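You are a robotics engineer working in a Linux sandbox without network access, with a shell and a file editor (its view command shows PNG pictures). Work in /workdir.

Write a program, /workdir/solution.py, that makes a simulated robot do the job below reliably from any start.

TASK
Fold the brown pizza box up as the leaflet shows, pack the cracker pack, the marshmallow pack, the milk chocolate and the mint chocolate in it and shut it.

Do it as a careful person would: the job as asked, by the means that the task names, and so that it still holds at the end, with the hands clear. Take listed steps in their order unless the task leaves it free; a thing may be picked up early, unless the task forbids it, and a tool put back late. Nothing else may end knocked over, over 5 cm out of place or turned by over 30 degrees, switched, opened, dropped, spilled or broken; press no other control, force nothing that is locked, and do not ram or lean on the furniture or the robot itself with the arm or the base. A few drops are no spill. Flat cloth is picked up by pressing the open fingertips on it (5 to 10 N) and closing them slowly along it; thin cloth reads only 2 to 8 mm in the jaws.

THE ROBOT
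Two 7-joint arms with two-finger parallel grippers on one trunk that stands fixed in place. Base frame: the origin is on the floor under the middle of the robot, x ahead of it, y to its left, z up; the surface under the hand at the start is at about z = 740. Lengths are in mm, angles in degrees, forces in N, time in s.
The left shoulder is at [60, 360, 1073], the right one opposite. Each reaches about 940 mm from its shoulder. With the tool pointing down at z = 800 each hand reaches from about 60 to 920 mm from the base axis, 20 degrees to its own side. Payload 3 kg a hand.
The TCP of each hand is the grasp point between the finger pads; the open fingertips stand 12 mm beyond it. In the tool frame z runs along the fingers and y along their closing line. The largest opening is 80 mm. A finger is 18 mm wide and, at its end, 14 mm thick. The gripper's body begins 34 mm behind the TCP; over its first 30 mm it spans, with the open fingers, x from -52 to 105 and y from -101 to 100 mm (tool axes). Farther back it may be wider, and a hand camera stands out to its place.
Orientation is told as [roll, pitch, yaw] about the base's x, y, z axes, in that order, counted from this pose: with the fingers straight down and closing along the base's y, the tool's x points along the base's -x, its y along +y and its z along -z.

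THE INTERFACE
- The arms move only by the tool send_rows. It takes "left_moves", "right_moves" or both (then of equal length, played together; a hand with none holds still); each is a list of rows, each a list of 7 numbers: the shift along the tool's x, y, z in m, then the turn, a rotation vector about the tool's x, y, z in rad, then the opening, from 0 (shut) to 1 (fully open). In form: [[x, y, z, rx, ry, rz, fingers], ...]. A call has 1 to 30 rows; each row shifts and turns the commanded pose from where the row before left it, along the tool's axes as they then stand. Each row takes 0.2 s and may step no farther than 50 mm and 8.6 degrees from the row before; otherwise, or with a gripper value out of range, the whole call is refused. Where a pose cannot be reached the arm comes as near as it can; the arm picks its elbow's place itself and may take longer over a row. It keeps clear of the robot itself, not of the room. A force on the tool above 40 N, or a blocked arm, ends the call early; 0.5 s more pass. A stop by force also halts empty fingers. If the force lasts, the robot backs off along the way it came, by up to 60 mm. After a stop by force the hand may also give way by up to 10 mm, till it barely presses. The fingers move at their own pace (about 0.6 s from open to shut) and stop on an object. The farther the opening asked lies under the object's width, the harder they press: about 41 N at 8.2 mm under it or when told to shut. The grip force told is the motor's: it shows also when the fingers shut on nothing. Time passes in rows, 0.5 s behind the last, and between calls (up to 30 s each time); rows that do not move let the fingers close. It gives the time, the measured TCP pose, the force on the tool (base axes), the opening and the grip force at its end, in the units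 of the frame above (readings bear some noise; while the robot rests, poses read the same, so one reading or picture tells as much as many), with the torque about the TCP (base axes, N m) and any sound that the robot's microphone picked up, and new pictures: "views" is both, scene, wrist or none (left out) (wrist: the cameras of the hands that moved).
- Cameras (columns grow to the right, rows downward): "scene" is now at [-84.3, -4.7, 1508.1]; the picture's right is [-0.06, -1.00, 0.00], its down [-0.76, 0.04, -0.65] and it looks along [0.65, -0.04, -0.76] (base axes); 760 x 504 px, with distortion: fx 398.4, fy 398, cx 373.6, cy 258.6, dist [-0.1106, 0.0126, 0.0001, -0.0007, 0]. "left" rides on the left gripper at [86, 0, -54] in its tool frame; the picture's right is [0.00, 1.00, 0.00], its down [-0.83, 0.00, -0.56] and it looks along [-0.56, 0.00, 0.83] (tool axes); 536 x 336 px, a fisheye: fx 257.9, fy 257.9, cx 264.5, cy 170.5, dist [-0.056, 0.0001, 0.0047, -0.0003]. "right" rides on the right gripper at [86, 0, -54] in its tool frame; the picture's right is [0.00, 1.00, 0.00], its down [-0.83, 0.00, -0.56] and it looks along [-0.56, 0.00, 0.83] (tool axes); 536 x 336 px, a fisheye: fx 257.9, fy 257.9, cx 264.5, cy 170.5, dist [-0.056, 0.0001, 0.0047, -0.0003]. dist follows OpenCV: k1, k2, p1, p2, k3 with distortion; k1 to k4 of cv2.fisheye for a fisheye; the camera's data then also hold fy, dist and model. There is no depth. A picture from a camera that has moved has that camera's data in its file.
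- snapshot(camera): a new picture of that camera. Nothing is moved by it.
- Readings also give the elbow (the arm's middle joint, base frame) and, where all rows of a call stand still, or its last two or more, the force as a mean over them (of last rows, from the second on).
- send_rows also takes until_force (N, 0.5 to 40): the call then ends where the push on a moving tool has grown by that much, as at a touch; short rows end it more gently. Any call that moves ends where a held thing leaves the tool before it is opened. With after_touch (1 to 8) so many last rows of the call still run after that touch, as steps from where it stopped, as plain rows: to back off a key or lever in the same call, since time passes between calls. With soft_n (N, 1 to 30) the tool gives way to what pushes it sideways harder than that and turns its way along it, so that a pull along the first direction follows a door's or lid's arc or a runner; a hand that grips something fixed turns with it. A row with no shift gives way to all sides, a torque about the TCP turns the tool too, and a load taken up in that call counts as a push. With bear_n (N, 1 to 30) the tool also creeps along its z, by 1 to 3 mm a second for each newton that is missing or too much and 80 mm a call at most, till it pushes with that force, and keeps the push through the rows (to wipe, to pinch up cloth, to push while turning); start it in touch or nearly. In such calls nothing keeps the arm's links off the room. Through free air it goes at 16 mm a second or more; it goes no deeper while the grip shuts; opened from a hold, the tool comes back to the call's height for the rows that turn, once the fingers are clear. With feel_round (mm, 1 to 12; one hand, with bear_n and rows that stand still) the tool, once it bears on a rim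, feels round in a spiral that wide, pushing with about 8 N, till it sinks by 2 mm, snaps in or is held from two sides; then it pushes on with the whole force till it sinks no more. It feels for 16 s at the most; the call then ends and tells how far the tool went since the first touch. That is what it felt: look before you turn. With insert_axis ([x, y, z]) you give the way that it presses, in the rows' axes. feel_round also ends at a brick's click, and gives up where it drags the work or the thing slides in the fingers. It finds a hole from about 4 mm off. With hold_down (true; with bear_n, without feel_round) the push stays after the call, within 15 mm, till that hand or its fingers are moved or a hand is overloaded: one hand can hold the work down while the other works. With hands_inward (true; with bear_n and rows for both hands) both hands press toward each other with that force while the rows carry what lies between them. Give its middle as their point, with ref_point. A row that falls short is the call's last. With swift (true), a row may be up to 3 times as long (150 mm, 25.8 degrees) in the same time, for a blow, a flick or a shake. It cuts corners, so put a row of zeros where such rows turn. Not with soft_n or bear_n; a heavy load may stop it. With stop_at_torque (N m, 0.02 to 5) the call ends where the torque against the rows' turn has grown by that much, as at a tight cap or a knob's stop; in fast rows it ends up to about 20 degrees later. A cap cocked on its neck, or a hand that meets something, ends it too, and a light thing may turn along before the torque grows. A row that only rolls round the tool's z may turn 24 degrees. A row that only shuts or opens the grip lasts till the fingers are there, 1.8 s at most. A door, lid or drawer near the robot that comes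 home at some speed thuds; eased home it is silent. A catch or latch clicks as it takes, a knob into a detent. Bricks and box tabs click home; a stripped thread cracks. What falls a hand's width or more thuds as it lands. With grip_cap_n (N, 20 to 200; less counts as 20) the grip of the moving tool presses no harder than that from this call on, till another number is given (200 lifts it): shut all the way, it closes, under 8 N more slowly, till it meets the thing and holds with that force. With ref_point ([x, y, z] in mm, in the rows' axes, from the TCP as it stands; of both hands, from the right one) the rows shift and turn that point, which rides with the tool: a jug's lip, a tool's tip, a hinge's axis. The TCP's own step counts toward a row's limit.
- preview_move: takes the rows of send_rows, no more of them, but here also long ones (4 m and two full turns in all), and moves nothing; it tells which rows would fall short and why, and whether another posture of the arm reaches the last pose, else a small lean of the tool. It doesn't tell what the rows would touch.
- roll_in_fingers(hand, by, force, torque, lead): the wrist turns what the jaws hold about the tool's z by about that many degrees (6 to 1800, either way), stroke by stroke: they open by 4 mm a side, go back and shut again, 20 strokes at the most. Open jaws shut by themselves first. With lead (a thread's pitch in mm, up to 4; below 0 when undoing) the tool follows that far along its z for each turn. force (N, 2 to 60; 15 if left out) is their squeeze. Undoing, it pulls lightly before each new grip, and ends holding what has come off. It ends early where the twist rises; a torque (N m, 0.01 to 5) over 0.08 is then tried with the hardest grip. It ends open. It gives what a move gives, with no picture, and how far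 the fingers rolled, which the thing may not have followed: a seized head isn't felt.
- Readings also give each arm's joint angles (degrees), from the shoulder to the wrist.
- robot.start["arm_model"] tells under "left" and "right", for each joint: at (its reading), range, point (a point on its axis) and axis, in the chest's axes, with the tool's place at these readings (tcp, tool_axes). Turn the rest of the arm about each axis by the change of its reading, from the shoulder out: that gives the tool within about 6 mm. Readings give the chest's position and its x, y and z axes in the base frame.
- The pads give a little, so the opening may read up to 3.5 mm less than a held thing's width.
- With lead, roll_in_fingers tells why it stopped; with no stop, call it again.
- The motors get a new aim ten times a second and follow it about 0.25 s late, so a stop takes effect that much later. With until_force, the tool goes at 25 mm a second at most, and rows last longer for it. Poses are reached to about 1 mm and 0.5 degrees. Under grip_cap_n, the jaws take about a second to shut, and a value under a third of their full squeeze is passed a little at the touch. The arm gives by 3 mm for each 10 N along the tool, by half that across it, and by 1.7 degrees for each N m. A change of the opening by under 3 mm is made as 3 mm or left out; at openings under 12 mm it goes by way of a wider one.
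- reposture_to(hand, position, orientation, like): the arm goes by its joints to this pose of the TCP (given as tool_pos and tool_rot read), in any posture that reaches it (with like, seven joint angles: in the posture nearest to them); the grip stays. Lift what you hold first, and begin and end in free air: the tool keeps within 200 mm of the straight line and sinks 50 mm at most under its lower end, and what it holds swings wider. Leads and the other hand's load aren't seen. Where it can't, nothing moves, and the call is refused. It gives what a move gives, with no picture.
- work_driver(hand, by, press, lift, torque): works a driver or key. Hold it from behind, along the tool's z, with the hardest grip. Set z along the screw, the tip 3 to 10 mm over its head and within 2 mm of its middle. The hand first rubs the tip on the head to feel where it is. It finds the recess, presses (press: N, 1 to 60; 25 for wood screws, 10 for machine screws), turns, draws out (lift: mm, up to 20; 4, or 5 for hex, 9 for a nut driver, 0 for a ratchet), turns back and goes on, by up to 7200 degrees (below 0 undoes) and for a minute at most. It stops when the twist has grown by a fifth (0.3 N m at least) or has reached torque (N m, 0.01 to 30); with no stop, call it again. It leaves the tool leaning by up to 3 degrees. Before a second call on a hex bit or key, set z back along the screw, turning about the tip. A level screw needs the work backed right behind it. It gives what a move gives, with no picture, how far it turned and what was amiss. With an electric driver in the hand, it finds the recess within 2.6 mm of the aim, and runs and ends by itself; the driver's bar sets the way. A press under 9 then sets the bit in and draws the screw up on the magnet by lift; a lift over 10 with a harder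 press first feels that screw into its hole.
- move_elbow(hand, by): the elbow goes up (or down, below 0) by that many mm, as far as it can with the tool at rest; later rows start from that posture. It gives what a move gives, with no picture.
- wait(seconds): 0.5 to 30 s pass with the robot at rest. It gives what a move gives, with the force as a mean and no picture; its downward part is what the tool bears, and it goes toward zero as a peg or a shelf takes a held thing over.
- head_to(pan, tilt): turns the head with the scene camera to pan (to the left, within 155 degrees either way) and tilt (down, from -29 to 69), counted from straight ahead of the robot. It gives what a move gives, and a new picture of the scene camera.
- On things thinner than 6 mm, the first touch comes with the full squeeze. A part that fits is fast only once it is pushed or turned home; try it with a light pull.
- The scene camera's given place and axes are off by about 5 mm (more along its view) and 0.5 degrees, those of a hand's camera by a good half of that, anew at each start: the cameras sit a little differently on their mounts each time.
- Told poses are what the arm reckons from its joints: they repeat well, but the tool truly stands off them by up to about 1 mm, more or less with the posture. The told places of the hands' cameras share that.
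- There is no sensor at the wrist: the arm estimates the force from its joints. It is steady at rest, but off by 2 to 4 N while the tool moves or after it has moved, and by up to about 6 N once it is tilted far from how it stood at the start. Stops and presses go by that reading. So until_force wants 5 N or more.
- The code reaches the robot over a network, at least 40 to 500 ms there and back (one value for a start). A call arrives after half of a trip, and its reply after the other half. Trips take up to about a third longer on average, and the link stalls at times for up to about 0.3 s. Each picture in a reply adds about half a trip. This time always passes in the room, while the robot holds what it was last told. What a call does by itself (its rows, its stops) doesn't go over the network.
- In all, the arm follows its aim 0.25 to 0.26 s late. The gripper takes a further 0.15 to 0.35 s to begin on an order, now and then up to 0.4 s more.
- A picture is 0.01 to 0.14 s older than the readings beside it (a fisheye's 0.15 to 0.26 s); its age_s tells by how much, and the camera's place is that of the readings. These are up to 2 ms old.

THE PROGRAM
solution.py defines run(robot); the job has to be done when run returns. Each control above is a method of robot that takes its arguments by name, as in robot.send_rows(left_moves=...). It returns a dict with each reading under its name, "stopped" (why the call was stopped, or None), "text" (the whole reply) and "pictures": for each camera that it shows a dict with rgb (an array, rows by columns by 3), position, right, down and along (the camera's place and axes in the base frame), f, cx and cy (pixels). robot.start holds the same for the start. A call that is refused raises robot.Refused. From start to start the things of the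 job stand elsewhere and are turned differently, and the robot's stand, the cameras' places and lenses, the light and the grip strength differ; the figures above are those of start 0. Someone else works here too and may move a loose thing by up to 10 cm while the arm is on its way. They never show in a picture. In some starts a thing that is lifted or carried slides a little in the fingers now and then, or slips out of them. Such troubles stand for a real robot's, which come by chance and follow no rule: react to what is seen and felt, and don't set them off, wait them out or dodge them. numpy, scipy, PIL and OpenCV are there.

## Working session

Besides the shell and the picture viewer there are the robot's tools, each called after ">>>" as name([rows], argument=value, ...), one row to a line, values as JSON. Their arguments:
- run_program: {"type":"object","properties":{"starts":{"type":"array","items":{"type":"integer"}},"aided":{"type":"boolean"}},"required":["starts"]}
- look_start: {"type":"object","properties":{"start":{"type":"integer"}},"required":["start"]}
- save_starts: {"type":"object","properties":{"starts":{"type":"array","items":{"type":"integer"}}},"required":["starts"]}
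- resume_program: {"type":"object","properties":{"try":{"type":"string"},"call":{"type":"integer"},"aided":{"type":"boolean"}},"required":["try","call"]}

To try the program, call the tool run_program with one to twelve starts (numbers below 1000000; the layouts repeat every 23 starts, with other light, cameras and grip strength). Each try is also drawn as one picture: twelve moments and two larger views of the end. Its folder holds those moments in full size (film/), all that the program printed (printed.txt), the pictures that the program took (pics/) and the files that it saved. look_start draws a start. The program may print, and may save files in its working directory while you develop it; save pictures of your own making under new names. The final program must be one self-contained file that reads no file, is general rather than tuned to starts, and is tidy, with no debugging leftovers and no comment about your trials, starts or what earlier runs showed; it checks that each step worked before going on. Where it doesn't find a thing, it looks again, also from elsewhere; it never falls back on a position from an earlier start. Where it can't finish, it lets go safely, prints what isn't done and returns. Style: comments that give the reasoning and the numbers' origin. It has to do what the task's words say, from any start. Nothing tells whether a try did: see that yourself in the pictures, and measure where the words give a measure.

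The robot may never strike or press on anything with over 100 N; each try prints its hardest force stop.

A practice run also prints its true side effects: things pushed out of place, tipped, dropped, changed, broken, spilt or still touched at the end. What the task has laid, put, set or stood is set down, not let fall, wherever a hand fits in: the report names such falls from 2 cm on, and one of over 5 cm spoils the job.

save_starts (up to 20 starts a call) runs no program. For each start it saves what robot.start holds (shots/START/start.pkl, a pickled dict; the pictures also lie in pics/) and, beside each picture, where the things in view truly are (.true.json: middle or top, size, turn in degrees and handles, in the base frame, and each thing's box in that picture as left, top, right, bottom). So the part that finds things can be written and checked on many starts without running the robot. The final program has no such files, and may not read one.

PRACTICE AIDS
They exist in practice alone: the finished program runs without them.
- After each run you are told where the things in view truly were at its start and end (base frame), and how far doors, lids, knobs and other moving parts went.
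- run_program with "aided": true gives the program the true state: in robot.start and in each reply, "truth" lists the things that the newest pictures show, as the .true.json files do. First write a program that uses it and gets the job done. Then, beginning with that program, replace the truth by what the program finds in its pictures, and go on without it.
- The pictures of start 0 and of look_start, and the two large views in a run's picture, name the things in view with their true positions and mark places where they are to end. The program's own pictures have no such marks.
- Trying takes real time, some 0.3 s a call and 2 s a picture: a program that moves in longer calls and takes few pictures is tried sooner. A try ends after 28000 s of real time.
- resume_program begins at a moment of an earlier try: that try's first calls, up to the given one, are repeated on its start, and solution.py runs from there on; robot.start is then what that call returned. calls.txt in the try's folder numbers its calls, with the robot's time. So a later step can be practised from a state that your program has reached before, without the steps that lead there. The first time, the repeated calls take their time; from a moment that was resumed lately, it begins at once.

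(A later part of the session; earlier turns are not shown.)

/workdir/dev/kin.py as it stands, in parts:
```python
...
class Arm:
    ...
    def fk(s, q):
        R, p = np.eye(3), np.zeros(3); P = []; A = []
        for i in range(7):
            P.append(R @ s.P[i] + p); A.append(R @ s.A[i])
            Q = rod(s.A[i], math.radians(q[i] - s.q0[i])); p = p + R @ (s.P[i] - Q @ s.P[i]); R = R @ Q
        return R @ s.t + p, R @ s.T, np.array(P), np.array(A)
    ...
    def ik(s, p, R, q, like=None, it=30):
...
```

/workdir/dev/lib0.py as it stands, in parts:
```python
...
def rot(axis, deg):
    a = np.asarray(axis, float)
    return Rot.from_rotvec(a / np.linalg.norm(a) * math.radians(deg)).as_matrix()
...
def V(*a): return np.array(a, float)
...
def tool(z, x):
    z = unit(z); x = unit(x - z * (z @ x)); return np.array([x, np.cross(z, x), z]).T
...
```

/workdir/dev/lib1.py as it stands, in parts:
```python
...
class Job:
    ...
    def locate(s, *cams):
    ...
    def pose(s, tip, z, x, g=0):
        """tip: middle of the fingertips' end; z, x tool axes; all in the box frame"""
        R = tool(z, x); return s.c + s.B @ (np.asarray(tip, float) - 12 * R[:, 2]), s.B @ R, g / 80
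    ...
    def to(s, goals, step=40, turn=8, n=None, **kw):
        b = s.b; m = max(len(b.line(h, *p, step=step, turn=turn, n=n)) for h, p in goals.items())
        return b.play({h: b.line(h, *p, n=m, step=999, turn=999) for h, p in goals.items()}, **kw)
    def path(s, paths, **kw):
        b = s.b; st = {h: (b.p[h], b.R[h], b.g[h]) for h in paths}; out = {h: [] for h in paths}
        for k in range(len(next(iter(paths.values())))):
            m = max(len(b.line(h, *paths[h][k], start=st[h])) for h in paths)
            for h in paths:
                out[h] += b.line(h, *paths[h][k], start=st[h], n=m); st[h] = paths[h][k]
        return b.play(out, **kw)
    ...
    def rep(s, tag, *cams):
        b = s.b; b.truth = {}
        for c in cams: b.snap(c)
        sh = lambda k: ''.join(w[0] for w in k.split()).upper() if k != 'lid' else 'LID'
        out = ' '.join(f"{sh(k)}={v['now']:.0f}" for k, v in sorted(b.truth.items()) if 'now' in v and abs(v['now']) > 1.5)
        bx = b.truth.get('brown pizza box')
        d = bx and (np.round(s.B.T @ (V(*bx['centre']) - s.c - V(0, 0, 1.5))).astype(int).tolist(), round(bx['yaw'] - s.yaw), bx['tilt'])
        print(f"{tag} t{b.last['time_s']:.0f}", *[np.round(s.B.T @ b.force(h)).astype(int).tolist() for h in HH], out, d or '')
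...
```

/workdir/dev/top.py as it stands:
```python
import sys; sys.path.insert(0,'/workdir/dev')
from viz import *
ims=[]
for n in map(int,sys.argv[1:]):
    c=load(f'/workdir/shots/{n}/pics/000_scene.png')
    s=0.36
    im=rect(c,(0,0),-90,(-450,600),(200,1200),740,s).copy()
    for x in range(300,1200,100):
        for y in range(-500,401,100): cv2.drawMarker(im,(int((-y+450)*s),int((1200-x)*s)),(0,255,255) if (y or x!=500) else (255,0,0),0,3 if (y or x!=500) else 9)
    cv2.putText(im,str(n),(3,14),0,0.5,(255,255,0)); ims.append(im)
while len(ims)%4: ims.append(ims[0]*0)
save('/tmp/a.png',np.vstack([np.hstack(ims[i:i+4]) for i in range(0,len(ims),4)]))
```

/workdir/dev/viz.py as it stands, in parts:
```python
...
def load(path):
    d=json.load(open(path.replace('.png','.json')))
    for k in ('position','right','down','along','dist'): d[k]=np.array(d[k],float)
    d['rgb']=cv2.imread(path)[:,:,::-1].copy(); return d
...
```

View /workdir/start0/pics/000_scene.png

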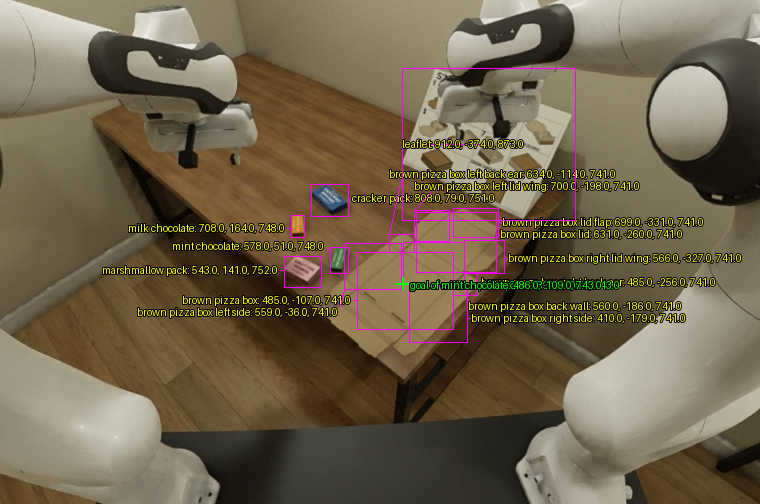

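```bash
cd /workdir; python3 dev/top.py 0 1 2 3 4 5 6 7 8 9 10 11 12 13 14 15 16 17 18 19 20 21 22; ls runs/020_start17 runs/020_start17/pics | head -40; cat shots/17/pics/000_scene.true.json | head -c 3000
```

```text
runs/020_start17:
calls.txt
film
film.png
joints.txt
pics
printed.txt
solution.py

runs/020_start17/pics:
000_left.json
000_left.png
000_right.json
000_right.png
000_scene.json
000_scene.png
008_right.json
008_right.png
009_scene.json
009_scene.png
026_left.json
026_left.png
029_left.json
029_left.png
044_left.json
044_left.png
045_right.json
045_right.png
061_left.json
061_left.png
062_right.json
062_right.png
064_left.json
064_left.png
065_right.json
065_right.png
066_scene.json
066_scene.png
067_scene.json
067_scene.png
{"time_s": 0.0, "things": [{"name": "brown pizza box", "centre": [447.0, -141.0, 741.0], "size": [158.0, 168.0, 3.0], "yaw": -92.0, "tilt": 0, "foot_top_z": [740.0, 743.0], "box": [370, 262, 444, 322]}, {"name": "cracker pack", "centre": [753.0, 64.0, 751.0], "size": [105.0, 55.0, 22.0], "yaw": 23.0, "tilt": 0, "foot_top_z": [740.0, 762.0], "box": [300, 191, 333, 224]}, {"name": "brown pizza box inside", "top": [449.0, -141.0, 743.0], "size": [131.0, 131.0], "yaw": -92.0}, {"name": "marshmallow pack", "centre": [484.0, 157.0, 752.0], "size": [75.0, 52.0, 24.0], "yaw": -56.0, "tilt": 0, "foot_top_z": [740.0, 764.0], "box": [260, 269, 299, 304]}, {"name": "milk chocolate", "centre": [607.0, 43.0, 748.0], "size": [70.0, 30.0, 16.0], "yaw": -151.0, "tilt": 0, "foot_top_z": [740.0, 756.0], "box": [314, 233, 338, 258]}, {"name": "mint chocolate", "centre": [442.0, 52.0, 748.0], "size": [70.0, 30.0, 16.0], "yaw": -12.0, "tilt": 0, "foot_top_z": [740.0, 756.0], "box": [315, 283, 333, 312]}, {"name": "brown pizza box right side", "centre": [443.0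, -244.0, 741.0], "moves": "turns", "axis": [-1.0, 0.04, 0.0], "pivot": [444.0, -220.0, 741.0], "now": 0.0, "shut_open": [90.0, 0.0], "box": [432, 262, 464, 317]}, {"name": "brown pizza box right back ear", "centre": [550.0, -248.0, 741.0], "handles": [[571.0, -245.0, 741.0]], "moves": "turns", "axis": [-0.04, -1.0, 0.0], "pivot": [523.0, -248.0, 741.0], "now": 0.0, "shut_open": [90.0, 0.0], "box": [429, 246, 449, 263]}, {"name": "brown pizza box back wall", "centre": [555.0, -145.0, 741.0], "moves": "turns", "axis": [-0.04, -1.0, 0.0], "pivot": [531.0, -144.0, 741.0], "now": -0.0, "shut_open": [90.0, 0.0], "box": [369, 247, 431, 265]}, {"name": "brown pizza box right front ear", "centre": [333.0, -239.0, 741.0], "handles": [[310.0, -234.0, 741.0]], "moves": "turns", "axis": [0.04, 1.0, 0.0], "pivot": [362.0, -241.0, 741.0], "now": -0.0, "shut_open": [90.0, 0.0], "box": [445, 316, 466, 340]}, {"name": "brown pizza box front wall", "centre": [339.0, -136.0, 741.0], "moves": "turns", "axis": [0.04, 1.0, 0.0], "pivot": [363.0, -137.0, 741.0], "now": -0.0, "shut_open": [90.0, 0.0], "box": [374, 318, 448, 342]}, {"name": "brown pizza box right lid wing", "centre": [657.0, -243.0, 741.0], "handles": [[668.0, -257.0, 741.0]], "moves": "turns", "axis": [-1.0, 0.04, 0.0], "pivot": [655.0, -224.0, 741.0], "now": 0.0, "shut_open": [90.0, 0.0], "box": [419, 208, 438, 246]}, {"name": "brown pizza box wall top", "centre": [311.0, -135.0, 741.0], "moves": "turns", "axis": [0.04, 1.0, 0.0], "pivot": [315.0, -135.0, 741.0], "now": -0.0, "shut_open": [90.0, 0.0], "box": [378, 336, 447, 344]}, {"name": "brown pizza box left side", "centre": [451.0, -38.0, 741.0], "moves": "turns", "axis": [1.0, -0.04, 0.0], "pivot": [450.0, -62.0, 741.0], "now": 0.0, "shut_open": [90.0, 0.0], "box": [351,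 266, 375, 322]}, {"name": "brown pizza box lid", "centre": [658.0, -150.0, 741.0], "moves": "turns", "axis": [-0.04, -1.0, 0.0], "pivot": [579.0, 
```

View /tmp/a.png

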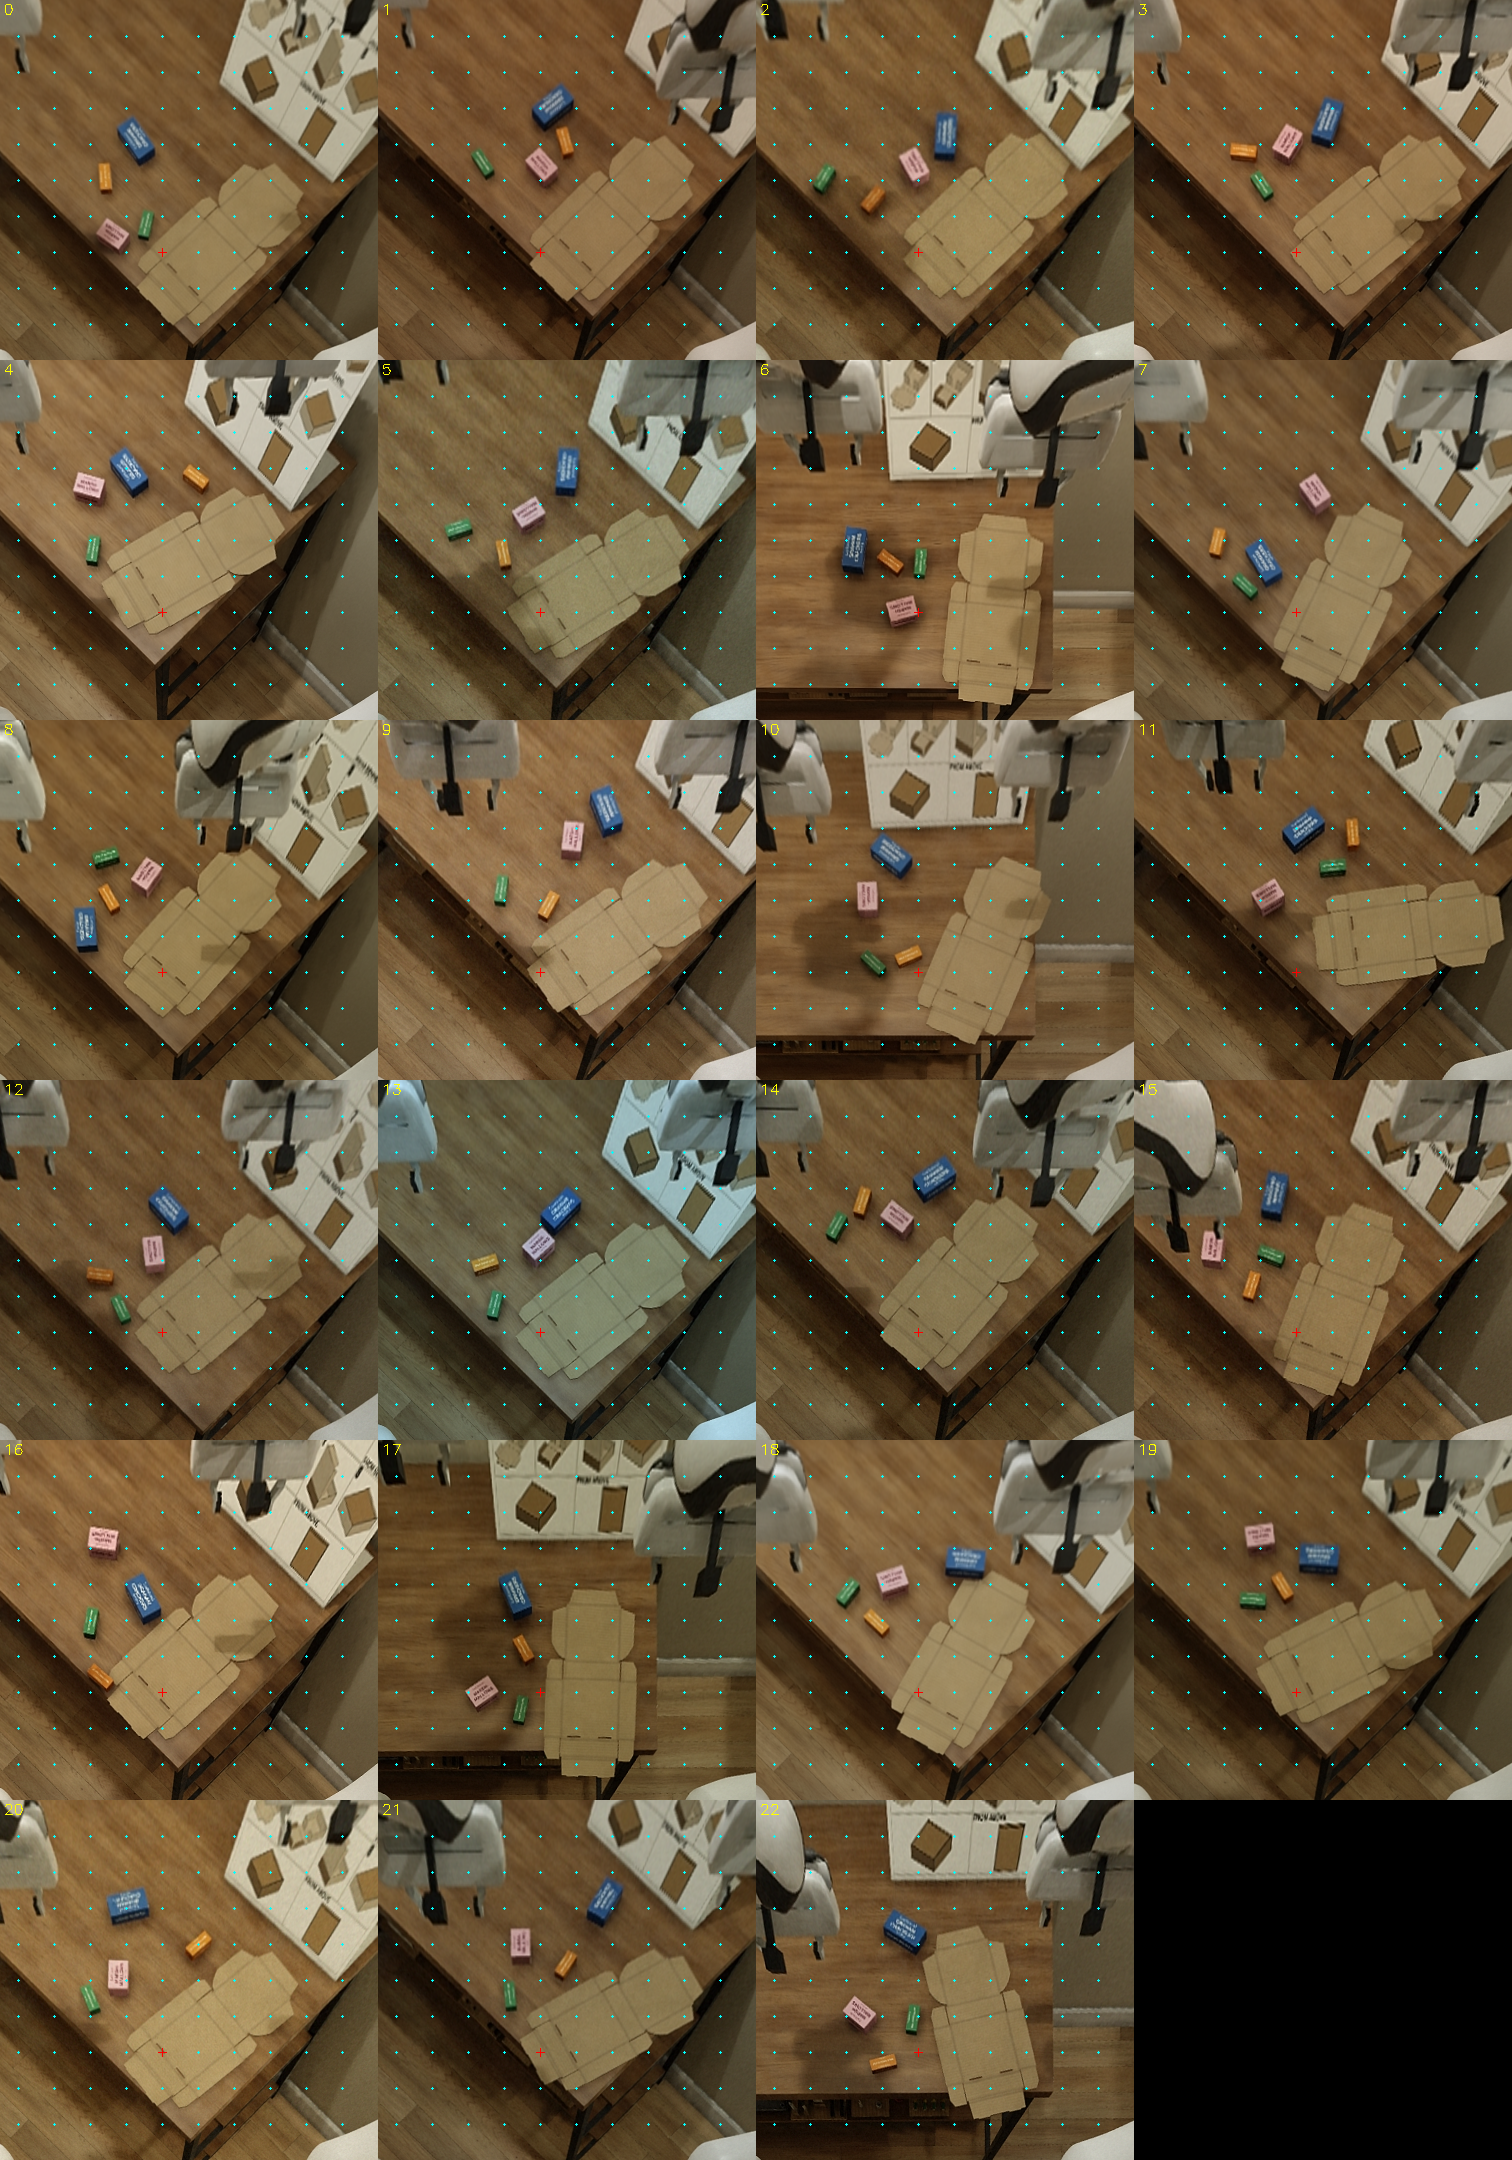

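```bash
cd /workdir; head -20 runs/020_start17/printed.txt; head -14 runs/020_start17/calls.txt | cut -c1-250; head -12 runs/020_start17/joints.txt; python3 - <<'E'
import json,pickle
for n in range(23):
    t=json.load(open(f'shots/{n}/pics/000_scene.true.json'))['things']
    d={x['name']:x for x in t}
    b=d['brown pizza box']; l=d.get('leaflet')
    print(n,b['centre'][:2],b['yaw'],'| leaflet',l and (l['centre'],l.get('size'),l.get('yaw')))
E
```

```text
[ 446.3 -140.6  740. ] -92.3421510088095
   STOP row 3 (right hand): F passed its limit at 40 N (); the commanded pose is now the measured one
drag t6 [-2, 1, 1] [0, 0, 1]  
[ 448.1 -139.5  740. ] -92.3875039510007
sides t42 [-6, 2, 5] [4, -1, 4] LBE=-6 LFE=-6 LS=139 RBE=-7 RFE=-7 RS=139 ([0, 1, 0], 0, 0)
rest t46 [-1, 0, 0] [0, 0, -1] LS=81 RS=81 ([0, 1, 0], 0, 0)
   SHORT 46 ['left hand out of reach, approached as far as the arm can: row 1 (row 1: the arm would meet the other arm; short by 19.0 mm and 0.0 degrees)']
rest t70 [-2, 1, -1] [0, 0, -1] LFE=88 LS=80 RBE=84 RS=80 ([-2, 0, 0], 0, 0)
rest t96 [-1, 0, -1] [1, 1, -1] LBE=87 LFE=87 LS=81 RBE=84 RFE=84 RS=80 ([-3, 1, 0], 0, 0)
all t98 [0, 0, -1] [0, -1, 0] LBE=87 LFE=87 LS=81 RFE=84 RS=80 ([-1, 1, 0], 0, 0)
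hold t104 [-2, 0, 0] [4, -9, 23]  
   SHORT 312 ['left hand out of reach, approached as far as the arm can: row 1 (row 1: the arm would meet the other arm; short by 25.0 mm and 7.0 degrees)']
60 t123 [-1, -4, 1] [2, 1, 22] BW=12 FW=-12 IW=-14 LFE=60 LID=21 RBE=83 WT=-58 ([0, 22, 64], 0, 33)
   SHORT 40 ['left hand out of reach, approached as far as the arm can: row 7 (row 7: the arm would meet the other arm; short by 4.0 mm and 1.0 degrees)']
99 t129 [-1, -7, 4] [1, 1, 21] BW=39 FW=-12 IW=-6 LFE=61 LID=4 RFE=84 WT=-91 ([-1, 28, 60], 0, 43)
   SHORT 76 ['left hand out of reach, approached as far as the arm can: row 1 (row 1: the arm would meet the other arm; short by 12.0 mm and 5.0 degrees)']
rest t130 [-1, -6, 4] [1, 1, 21] BW=40 FW=-12 IW=-6 LFE=61 LID=4 RBE=83 RFE=84 WT=-91 ([-1, 28, 60], 0, 43)
grip 0.0 t136 [-2, 0, 1] [1, 0, 23] BW=7 FW=-2 LFE=61 RFE=84 WT=-54 ([-7, 9, 10], -2, 7)
(55, 100) t140 [-3, -2, 0] [1, 0, 23] BW=7 FW=-2 LFE=61 RFE=84 WT=-54 ([-7, 9, 10], -2, 7)
   SHORT 17 []
1 2.4 s send_rows
2 3.6 s send_rows
3 4.9 s send_rows
4 5.9 s send_rows
5 7.1 s send_rows
6 10.1 s send_rows
7 10.2 s snapshot
8 10.4 s snapshot
9 13.4 s send_rows
10 14.4 s send_rows
11 16.0 s send_rows
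12 18.1 s send_rows
13 19.7 s send_rows
14 20.9 s send_rows
0 [604, 198, 1070] [12, 4, 5, 114, 0, 62, 17] [470, -248, 1045] [9, -20, 6, 144, 2, 56, 13]
2 [604, 198, 1070] [12, 4, 5, 114, 0, 62, 17] [446, -141, 765] [20, 23, 7, 145, -14, 12, 43]
4 [604, 198, 1070] [12, 4, 5, 114, 0, 62, 17] [447, -141, 755] [20, 25, 6, 145, -15, 11, 43]
5 [604, 198, 1070] [12, 4, 5, 114, 0, 62, 17] [447, -141, 755] [20, 25, 6, 145, -15, 11, 43]
6 [604, 198, 1070] [12, 4, 5, 114, 0, 62, 17] [449, -138, 755] [20, 25, 7, 144, -15, 11, 43]
7 [604, 198, 1070] [12, 4, 5, 114, 0, 62, 17] [492, -103, 852] [16, 15, 14, 137, -7, 29, 36]
10 [604, 198, 1070] [12, 4, 5, 114, 0, 62, 17] [492, -302, 872] [-10, 3, 17, 150, -2, 27, -81]
13 [479, -3, 814] [24, 28, 17, 122, -22, 36, -34] [468, -279, 814] [-2, 12, 12, 151, -24, 21, -55]
14 [479, -3, 761] [26, 36, 14, 120, -26, 31, -32] [468, -279, 762] [3, 22, 5, 148, -34, 14, -47]
16 [479, -4, 754] [26, 36, 14, 120, -26, 30, -31] [467, -277, 754] [4, 23, 4, 147, -35, 13, -46]
18 [479, -6, 754] [27, 37, 14, 119, -26, 31, -31] [468, -275, 754] [4, 23, 4, 147, -35, 14, -46]
20 [478, -6, 759] [26, 36, 14, 120, -26, 32, -31] [468, -275, 760] [3, 22, 5, 147, -34, 14, -46]
0 [485.0, -107.0] -136.0 | leaflet ([912.0, -374.0, 873.0], [420.0, 193.0, 265.0], -132.0)
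1 [545.0, -161.0] -136.0 | leaflet None
2 [535.0, -146.0] -136.0 | leaflet None
3 [552.0, -157.0] -140.0 | leaflet None
4 [614.0, -22.0] -149.0 | leaflet None
5 [541.0, -104.0] -148.0 | leaflet None
6 [432.0, -208.0] -96.0 | leaflet None
7 [477.0, -105.0] -115.0 | leaflet None
8 [574.0, -74.0] -132.0 | leaflet None
9 [547.0, -148.0] -144.0 | leaflet None
10 [507.0, -164.0] -113.0 | leaflet None
11 [598.0, -233.0] -173.0 | leaflet None
12 [554.0, -113.0] -139.0 | leaflet None
13 [542.0, -115.0] -142.0 | leaflet ([909.0, -381.0, 873.0], [420.0, 193.0, 265.0], -135.0)
14 [569.0, -70.0] -130.0 | leaflet None
15 [518.0, -94.0] -110.0 | leaflet None
16 [544.0, -37.0] -138.0 | leaflet None
17 [447.0, -141.0] -92.0 | leaflet None
18 [520.0, -98.0] -119.0 | leaflet None
19 [576.0, -84.0] -153.0 | leaflet None
20 [515.0, -88.0] -141.0 | leaflet None
21 [571.0, -134.0] -151.0 | leaflet None
22 [506.0, -189.0] -77.0 | leaflet None
```

```bash
cd /workdir; cat > dev/e10.py <<'E'
def run(robot):
    j = Job(robot); j.locate(); b = j.b; h = 'right'
    at = lambda x, y, z, a=0: j.pose(V(x, y, z), -Z, rot(Z, a) @ -Y, 80)
    j.path({h: [at(0, 0, 100), at(0, 0, 12)]}); j.to({h: at(0, 0, 1)}, step=2); j.rep('press', 'scene')
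    j.to({h: at(-30, 0, 1)}, step=4); j.rep('left', 'scene')
    j.to({h: at(-30, -10, 1)}, step=4); j.rep('back', 'scene')
    j.to({h: at(-30, 60, 1)}, step=4); j.rep('fwd', 'scene')
    j.to({h: at(-30, 60, 1, 10)}, turn=2); j.rep('rot', 'scene')
    j.to({h: at(-30, 60, -1, 10)}, turn=2); j.rep('press', 'scene')
    j.to({h: at(-30, 60, -1, -10)}, turn=2); j.rep('rot', 'scene')
    j.to({h: at(-30, 130, -1, -10)}, step=10); j.rep('fwd', 'scene')
    j.to({h: at(-30, 130, -1, -40)}, turn=4); j.rep('rot', 'scene')
    j.to({h: at(-30, 130, 100, -40)})
E
cat dev/lib0.py dev/lib1.py dev/e10.py > solution.py
```

```text
(no output)
```

>>> run_program(starts=[17], aided=true)

```text
start 17: the program ran to its end; ended at 18 s after 20 calls; force stops 4, the hardest at 40 N; side effects: none; picture: runs/021_start17/film.png
truly, at the start (base frame, mm): brown pizza box middle [447.0, -141.0, 741.0], turned -92.0 degrees; cracker pack middle [753.0, 64.0, 751.0], turned 23.0 degrees; brown pizza box inside top [449.0, -141.0, 743.0], turned -92.0 degrees; marshmallow pack middle [484.0, 157.0, 752.0], turned -56.0 degrees; milk chocolate middle [607.0, 43.0, 748.0], turned -151.0 degrees; mint chocolate middle [442.0, 52.0, 748.0], turned -12.0 degrees; brown pizza box right side middle [443.0, -244.0, 741.0], turned to 0.0 degrees (shut 90.0, open 0.0); brown pizza box right back ear middle [550.0, -248.0, 741.0], turned to 0.0 degrees (shut 90.0, open 0.0); brown pizza box back wall middle [555.0, -145.0, 741.0], turned to -0.0 degrees (shut 90.0, open 0.0); brown pizza box right front ear middle [333.0, -239.0, 741.0], turned to -0.0 degrees (shut 90.0, open 0.0); brown pizza box front wall middle [339.0, -136.0, 741.0], turned to -0.0 degrees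 (shut 90.0, open 0.0); brown pizza box right lid wing middle [657.0, -243.0, 741.0], turned to 0.0 degrees (shut 90.0, open 0.0); brown pizza box wall top middle [311.0, -135.0, 741.0], turned to -0.0 degrees (shut 90.0, open 0.0); brown pizza box left side middle [451.0, -38.0, 741.0], turned to 0.0 degrees (shut 90.0, open 0.0); brown pizza box lid middle [658.0, -150.0, 741.0], turned to 0.0 degrees (shut 90.0, open 0.0); brown pizza box inner wall middle [285.0, -134.0, 741.0], turned to -0.0 degrees (shut 90.0, open 0.0)
truly, at the end (base frame, mm): brown pizza box middle [475.0, -126.0, 741.0], turned -96.0 degrees; cracker pack middle [753.0, 64.0, 751.0], turned 23.0 degrees; brown pizza box inside top [476.0, -126.0, 743.0], turned -96.0 degrees; marshmallow pack middle [484.0, 157.0, 752.0], turned -56.0 degrees; milk chocolate middle [607.0, 43.0, 748.0], turned -151.0 degrees; mint chocolate middle [442.0, 52.0, 748.0], turned -12.0 degrees; brown pizza box back wall middle [582.0, -136.0, 741.0], turned to 0.0 degrees (shut 90.0, open 0.0); brown pizza box left back ear middle [592.0, -33.0, 742.0], turned to 0.1 degrees (shut 90.0, open 0.0); brown pizza box lid middle [685.0, -146.0, 741.0], turned to -0.0 degrees (shut 90.0, open 0.0); brown pizza box right back ear middle [572.0, -238.0, 742.0], turned to 0.1 degrees (shut 90.0, open 0.0); brown pizza box left side middle [485.0, -23.0, 742.0], turned to 0.1 degrees (shut 90.0, open 0.0); brown pizza box left lid wing middle [697.0, -54.0, 742.0], turned to 0.0 degrees (shut 90.0, open 0.0); brown pizza box right lid wing middle [679.0, -239.0, 742.0], turned to 0.0 degrees (shut 90.0, open 0.0); brown pizza box right side middle [465.0, -228.0, 742.0], turned to 0.1 degrees (shut 90.0, open 0.0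); brown pizza box lid flap middle [783.0, -155.0, 741.0], turned to 0.0 degrees (shut 90.0, open 0.0); brown pizza box front wall middle [367.0, -115.0, 742.0], turned to 0.1 degrees (shut 90.0, open 0.0)
truly, parts that move: brown pizza box right side turns from 90 (shut) to 0 (open) degrees: 0 at the start, 0 to 0.1 on the way, 0.1 at the end; brown pizza box right back ear turns from 90 (shut) to 0 (open) degrees: 0 at the start, 0 to 0.1 on the way, 0.1 at the end; brown pizza box back wall turns from 90 (shut) to 0 (open) degrees: -0 at the start, -0 to -0 on the way, 0 at the end; brown pizza box right front ear turns from 90 (shut) to 0 (open) degrees: -0 at the start, -0 to -0 on the way, 0 at the end; brown pizza box front wall turns from 90 (shut) to 0 (open) degrees: -0 at the start, -0 to 0.2 on the way, 0.1 at the end; brown pizza box right lid wing turns from 90 (shut) to 0 (open) degrees: 0 at the start, 0 to 0 on the way, 0 at the end; brown pizza box wall top turns from 90 (shut) to 0 (open) degrees: -0 at the start, -0 to -0 on the way, -0 at the end; brown pizza box left side turns from 90 (shut) to 0 (open) degrees: 0 at the start, 0 to 0.1 on the way, 0.1 at the end
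press t4 [-1, 1, 2] [0, -1, 5]  ([0, 1, 0], 0, 0)
left t6 [-1, 1, 2] [3, -1, 6]  ([-12, 1, 0], -1, 0)
back t8 [-1, 1, 2] [1, 2, 4]  ([-12, -4, 0], -1, 0)
   STOP row 3 (right hand): F passed its limit at 40 N (); the commanded pose is now the measured one
fwd t9 [-1, 1, 1] [2, -1, 0]  ([-13, -3, 0], -1, 0)
   STOP row 5 (right hand): F passed its limit at 40 N (); the commanded pose is now the measured one
rot t11 [-1, 0, 1] [1, 0, 0]  ([-13, 9, 0], -1, 0)
press t12 [-1, 0, 1] [0, -4, 8]  ([-13, 20, 0], -1, 0)
rot t14 [0, -1, 1] [2, 3, 9]  ([-15, 19, 0], -3, 0)
   STOP row 3 (right hand): F passed its limit at 40 N (); the commanded pose is now the measured one
fwd t16 [-1, -1, 1] [1, -1, 0]  ([-16, 24, 0], -3, 0)
   STOP row 4 (right hand): F passed its limit at 40 N (); the commanded pose is now the measured one
rot t17 [-1, -1, 0] [1, -1, 0]  ([-16, 28, 0], -4, 0)
```

```bash
cd /workdir; cat > dev/e10.py <<'E'
def run(robot):
    j = Job(robot); j.locate(); b = j.b; h = 'right'
    at = lambda x, y, z, a=0: j.pose(V(x, y, z), -Z, rot(Z, a) @ -Y, 80)
    j.path({h: [at(0, 0, 100), at(0, 0, 12)]}); j.to({h: at(0, 0, 1)}, step=2); j.rep('press', h)
    def mv(tag, *a, **k):
        j.to({h: at(*a)}, **k); j.rep(tag, h, 'scene')
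    mv('right slow', 10, 0, 1, step=1)
    mv('fwd slow', 10, 10, 1, step=1)
    mv('fwd', 10, 30, 1, step=4)
    mv('back', 10, 10, 1, step=4)
    mv('press', 10, 10, -2, step=1)
    mv('left', -10, 10, -2, step=4)
    mv('right', 10, 10, -2, step=4)
    mv('fwd', 10, 30, -2, step=4)
    mv('back', 10, 10, -2, step=4)
    mv('rot', 10, 10, -2, -10, turn=2)
    mv('rot', 10, 10, -2, 0, turn=5)
    j.to({h: at(10, 10, 100)})
E
cat dev/lib0.py dev/lib1.py dev/e10.py > solution.py
```

```text
(no output)
```

>>> run_program(starts=[12], aided=true)

```text
start 12: the program ran to its end; ended at 40 s after 37 calls; force stops 1, the hardest at 40 N; side effects: none; picture: runs/022_start12/film.png
truly, at the start (base frame, mm): brown pizza box middle [554.0, -113.0, 741.0], turned -139.0 degrees; cracker pack middle [813.0, -21.0, 751.0], turned -138.0 degrees; brown pizza box inside top [555.0, -115.0, 743.0], turned -139.0 degrees; marshmallow pack middle [694.0, 20.0, 752.0], turned -173.0 degrees; milk chocolate middle [639.0, 167.0, 748.0], turned -98.0 degrees; mint chocolate middle [547.0, 111.0, 748.0], turned -155.0 degrees; brown pizza box back wall middle [625.0, -195.0, 741.0], turned to -0.0 degrees (shut 90.0, open 0.0); brown pizza box lid middle [692.0, -273.0, 741.0], turned to 0.0 degrees (shut 90.0, open 0.0); brown pizza box left back ear middle [702.0, -127.0, 741.0], turned to 0.0 degrees (shut 90.0, open 0.0); brown pizza box right back ear middle [547.0, -262.0, 741.0], turned to 0.0 degrees (shut 90.0, open 0.0); brown pizza box left lid wing middle [765.0, -214.0, 741.0], turned to 0.0 degrees (shut 90.0, open 0.0); brown pizza box right lid wing middle [624.0, -336.0, 741.0], turned to 0.0 degrees (shut 90.0, open 0.0); brown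 pizza box left side middle [632.0, -46.0, 741.0], turned to 0.0 degrees (shut 90.0, open 0.0); brown pizza box right side middle [476.0, -181.0, 741.0], turned to 0.0 degrees (shut 90.0, open 0.0); brown pizza box lid flap middle [757.0, -347.0, 741.0], turned to 0.0 degrees (shut 90.0, open 0.0); brown pizza box left front ear middle [559.0, 37.0, 741.0], turned to -0.0 degrees (shut 90.0, open 0.0)
truly, at the end (base frame, mm): brown pizza box middle [557.0, -118.0, 741.0], turned -139.0 degrees; cracker pack middle [813.0, -21.0, 751.0], turned -138.0 degrees; brown pizza box inside top [558.0, -119.0, 743.0], turned -139.0 degrees; marshmallow pack middle [694.0, 20.0, 752.0], turned -173.0 degrees; milk chocolate middle [639.0, 167.0, 748.0], turned -98.0 degrees; mint chocolate middle [547.0, 111.0, 748.0], turned -155.0 degrees; brown pizza box right side middle [479.0, -185.0, 742.0], turned to 0.1 degrees (shut 90.0, open 0.0); brown pizza box back wall middle [628.0, -199.0, 742.0], turned to 0.0 degrees (shut 90.0, open 0.0); brown pizza box front wall middle [486.0, -36.0, 742.0], turned to 0.0 degrees (shut 90.0, open 0.0); brown pizza box left side middle [635.0, -50.0, 742.0], turned to 0.1 degrees (shut 90.0, open 0.0); brown pizza box wall top middle [468.0, -15.0, 742.0], turned to -0.0 degrees (shut 90.0, open 0.0); brown pizza box right back ear middle [550.0, -266.0, 742.0], turned to 0.1 degrees (shut 90.0, open 0.0); brown pizza box right front ear middle [407.0, -102.0, 742.0], turned to 0.0 degrees (shut 90.0, open 0.0); brown pizza box left back ear middle [705.0, -131.0, 742.0], turned to 0.1 degrees (shut 90.0, open 0.0); brown pizza box left front ear middle [562.0, 33.0, 742.0], turned to 0.0 degrees (shut 90.0, open 0.0); brown pizza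 box inner wall middle [450.0, 5.0, 742.0], turned to -0.0 degrees (shut 90.0, open 0.0)
truly, parts that move: brown pizza box back wall turns from 90 (shut) to 0 (open) degrees: -0 at the start, -0 to -0 on the way, 0 at the end; brown pizza box lid turns from 90 (shut) to 0 (open) degrees: 0 at the start, 0 to 0 on the way, 0 at the end; brown pizza box left back ear turns from 90 (shut) to 0 (open) degrees: 0 at the start, 0 to 0.1 on the way, 0.1 at the end; brown pizza box right back ear turns from 90 (shut) to 0 (open) degrees: 0 at the start, 0 to 0.1 on the way, 0.1 at the end; brown pizza box left lid wing turns from 90 (shut) to 0 (open) degrees: 0 at the start, 0 to 0 on the way, 0 at the end; brown pizza box right lid wing turns from 90 (shut) to 0 (open) degrees: 0 at the start, 0 to 0 on the way, 0 at the end; brown pizza box left side turns from 90 (shut) to 0 (open) degrees: 0 at the start, 0 to 0.1 on the way, 0.1 at the end; brown pizza box right side turns from 90 (shut) to 0 (open) degrees: 0 at the start, 0 to 0.1 on the way, 0.1 at the end
press t5 [0, -1, 1] [-2, 0, 6]  ([-1, 1, 0], 0, 0)
right slow t8 [0, -1, 0] [-4, 1, 7]  ([4, 2, 0], 0, 0)
fwd slow t12 [0, -1, 1] [-2, -1, 7]  ([3, 7, 0], 0, 0)
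fwd t15 [0, -1, 1] [-2, -5, 7]  ([2, 19, 0], 0, 0)
back t18 [1, -1, 1] [0, 4, 6]  ([3, 7, 0], 0, 0)
press t21 [1, -1, 1] [4, 3, 13]  ([3, 7, 0], 0, 0)
   STOP row 4 (right hand): F passed its limit at 40 N (); the commanded pose is now the measured one
left t24 [-1, -1, 0] [-2, 2, 3]  ([0, 6, 0], 0, 0)
right t26 [-1, -1, 0] [-5, 1, 10]  ([1, 6, 0], 0, 0)
fwd t29 [0, 0, 3] [1, -5, 13]  ([0, 21, 0], 1, 0)
back t32 [0, -1, 3] [0, 6, 12]  ([1, 8, 0], 1, 0)
rot t35 [-1, 0, 3] [0, 5, 11]  ([0, 6, 0], -1, 0)
rot t38 [-1, 0, 3] [-3, -1, 11]  ([0, 6, 0], 0, 0)
```

```bash
cd /workdir
python3 - <<'E'
import json,numpy as np
for n in range(23):
    t=json.load(open(f'shots/{n}/pics/000_scene.true.json'))['things']
    d={x['name']:x for x in t}
    b=d['brown pizza box']; c=np.array(b['centre'][:2]); a=np.radians(b['yaw']); ex=np.array([np.cos(a),np.sin(a)]); ey=np.array([-ex[1],ex[0]])
    out=[]
    for y in (-100,-60,0,40):
        L=c-136*ex+y*ey; R=c+136*ex+y*ey
        out.append((int(np.linalg.norm(L-[60,360])),int(np.linalg.norm(R-[60,-360]))))
    print(n,c,b['yaw'],out)
E
```

```text
0 [ 485. -107.] -136.0 [(543, 345), (583, 349), (641, 363), (681, 377)]
1 [ 545. -161.] -136.0 [(623, 363), (663, 375), (722, 401), (761, 421)]
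2 [ 535. -146.] -136.0 [(607, 362), (646, 372), (705, 395), (744, 415)]
3 [ 552. -157.] -140.0 [(638, 376), (676, 384), (734, 404), (773, 422)]
4 [614. -22.] -149.0 [(659, 523), (690, 516), (739, 512), (773, 514)]
5 [ 541. -104.] -148.0 [(624, 412), (659, 408), (713, 409), (750, 414)]
6 [ 432. -208.] -96.0 [(510, 259), (537, 299), (580, 358), (610, 397)]
7 [ 477. -105.] -115.0 [(486, 320), (525, 343), (584, 382), (624, 412)]
8 [574. -74.] -132.0 [(593, 430), (632, 440), (690, 461), (729, 479)]
9 [ 547. -148.] -144.0 [(640, 382), (677, 386), (734, 399), (772, 412)]
10 [ 507. -164.] -113.0 [(544, 321), (582, 351), (639, 400), (678, 434)]
11 [ 598. -233.] -173.0 [(815, 443), (842, 430), (886, 417), (916, 413)]
12 [ 554. -113.] -139.0 [(614, 400), (652, 406), (709, 421), (747, 436)]
13 [ 542. -115.] -142.0 [(613, 394), (650, 397), (707, 408), (745, 420)]
14 [569. -70.] -130.0 [(581, 426), (620, 437), (679, 460), (718, 479)]
15 [518. -94.] -110.0 [(503, 361), (542, 388), (600, 434), (639, 466)]
16 [544. -37.] -138.0 [(567, 440), (604, 440), (660, 447), (697, 456)]
17 [ 447. -141.] -92.0 [(464, 295), (491, 333), (535, 391), (566, 430)]
18 [520. -98.] -119.0 [(526, 361), (565, 382), (625, 419), (665, 446)]
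19 [576. -84.] -153.0 [(660, 462), (692, 454), (743, 449), (777, 449)]
20 [515. -88.] -141.0 [(573, 389), (610, 389), (667, 395), (705, 405)]
21 [ 571. -134.] -151.0 [(673, 423), (708, 420), (761, 423), (797, 430)]
22 [ 506. -189.] -77.0 [(542, 379), (558, 418), (588, 478), (610, 517)]
```

```bash
cd /workdir; cat > dev/k1.py <<'E'
import sys; sys.path.insert(0,'/workdir/dev')
from kin import *
exec(open('/workdir/dev/lib0.py').read())
L,R=Arm('left'),Arm('right')
def solve(A,p,Rm,j3):
    sg=1 if A.h=='right' else -1
    az=math.degrees(math.atan2(p[1]-A.P[0][1],p[0]-60))
    yaw=math.degrees(math.atan2(-Rm[1,0],-Rm[0,0]))
    best=None
    for k in (-360,0,360):
        j7=az-(yaw+k)
        if -215<j7<125:
            like=np.array([az-j3,20,j3,130,0,30,j7]); q,e=A.ik(p,Rm,like,like,60)
            if best is None or e<best[1]: best=(q,e)
    return best
if __name__=='__main__':
    c=V(490,-60,740); B=rot(Z,-90)
    pose=lambda tip,z,x:(c+B@(tip-12*tool(z,x)[:,2]),B@tool(z,x))
    for j3 in (-60,-40,-20,0,20,40,60):
        p,Rm=pose(V(79,123,31),-Z,X); q,e=solve(R,p,Rm,j3); print('R',j3,np.round(q),round(e,1),np.round(R.fk(q)[2][3]))
    for j3 in (-60,-40,-20,0,20,40,60):
        p,Rm=pose(V(-79,-123,31),-Z,-X); q,e=solve(L,p,Rm,j3); print('L',j3,np.round(q),round(e,1),np.round(L.fk(q)[2][3]))
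    print(L.lim,R.lim)
E
python3 dev/k1.py; grep -n "" runs/020_start17/joints.txt | sed -n 20,34p
```

```text
R -60 [ 51.  40. -28. 114.  33.  34. -90.] 0.0 [ 253. -185. 1270.]
R -40 [ 41.  37. -19. 115.  22.  31. -83.] 0.0 [ 267. -213. 1278.]
R -20 [ 32.  35.  -9. 116.  11.  30. -76.] 0.0 [ 279. -240. 1283.]
R 0 [ 22.  35.  -0. 116.   0.  29. -68.] 0.0 [ 291. -268. 1285.]
R 20 [ 12.  35.   9. 116. -11.  30. -61.] 0.0 [ 301. -295. 1283.]
R 40 [  2.  37.  19. 115. -22.  31. -53.] 0.0 [ 311. -324. 1279.]
R 60 [ -7.  40.  28. 114. -33.  34. -47.] 0.0 [ 320. -353. 1270.]
L -60 [ 32.  22.  13. 143. -17.  16. -30.] 0.0 [ 212.  243. 1337.]
L -40 [ 22.  23.  21. 143. -28.  18. -22.] 0.0 [ 229.  260. 1333.]
L -20 [ 12.  25.  30. 141. -38.  20. -14.] 0.0 [ 248.  280. 1328.]
L 0 [  2.  29.  39. 140. -48.  24.  -8.] 0.0 [ 267.  302. 1319.]
L 20 [ -7.  33.  47. 139. -57.  28.  -2.] 0.0 [ 286.  327. 1306.]
L 40 [-57. -57. 113. 136.  79.  53. 119.] 0.5 [ -32.   82. 1217.]
L 60 [-57. -56. 113. 136.  77.  53. 119.] 0.7 [ -27.   82. 1220.]
[[-164.  164.]
 [ -99.   99.]
 [-164.  164.]
 [   6.  174.]
 [-164.  164.]
 [ -33.  179.]
 [-209.  119.]] [[-164.  164.]
 [ -99.   99.]
 [-164.  164.]
 [   6.  174.]
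 [-164.  164.]
 [ -33.  179.]
 [-209.  119.]]
20:45 [477, -29, 783] [23, 34, 18, 121, -22, 28, -35] [469, -253, 783] [-5, 19, 15, 150, -20, 13, -58]
21:46 [479, -7, 841] [18, 25, 22, 126, -17, 32, -39] [468, -273, 842] [-14, 6, 24, 153, -7, 21, -71]
22:47 [414, -13, 837] [21, 20, 24, 134, -17, 28, -34] [483, -265, 837] [-13, 10, 23, 150, -10, 22, -68]
23:50 [329, -56, 832] [13, 23, 40, 137, -31, 29, -103] [568, -223, 833] [8, 20, 7, 132, -5, 28, 21]
24:52 [328, -56, 783] [20, 30, 32, 134, -40, 25, -96] [568, -223, 784] [9, 28, 5, 131, -7, 22, 22]
25:53 [328, -56, 783] [19, 30, 33, 134, -40, 25, -97] [568, -223, 784] [9, 28, 6, 131, -6, 22, 22]
26:57 [406, -82, 784] [46, 31, 6, 124, -7, 25, 23] [568, -223, 784] [9, 28, 6, 131, -6, 22, 22]
27:62 [405, -82, 784] [46, 31, 6, 124, -7, 26, 22] [492, -198, 784] [-25, 29, 38, 140, -47, 24, -91]
28:65 [405, -82, 784] [46, 31, 6, 124, -7, 26, 22] [492, -198, 784] [-25, 29, 38, 140, -48, 24, -91]
29:68 [377, -99, 783] [39, 32, 15, 124, -18, 27, -14] [520, -180, 783] [-17, 30, 33, 135, -40, 25, -48]
30:69 [377, -99, 784] [39, 32, 15, 124, -18, 27, -14] [520, -180, 783] [-17, 30, 33, 134, -40, 25, -48]
31:70 [376, -99, 791] [39, 31, 15, 124, -18, 27, -14] [520, -180, 811] [-25, 28, 42, 136, -41, 29, -48]
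32:72 [379, -11, 842] [26, 16, 22, 139, -13, 27, -34] [518, -268, 842] [-40, 19, 47, 142, -29, 28, -56]
33:73 [493, -15, 836] [22, 27, 18, 122, -14, 34, -41] [403, -263, 837] [-52, 0, 68, 164, 2, 16, -74]
34:76 [574, -65, 832] [40, 38, -1, 100, 1, 42, 37] [322, -214, 833] [-12, -8, 50, 172, 27, 14, -167]
```

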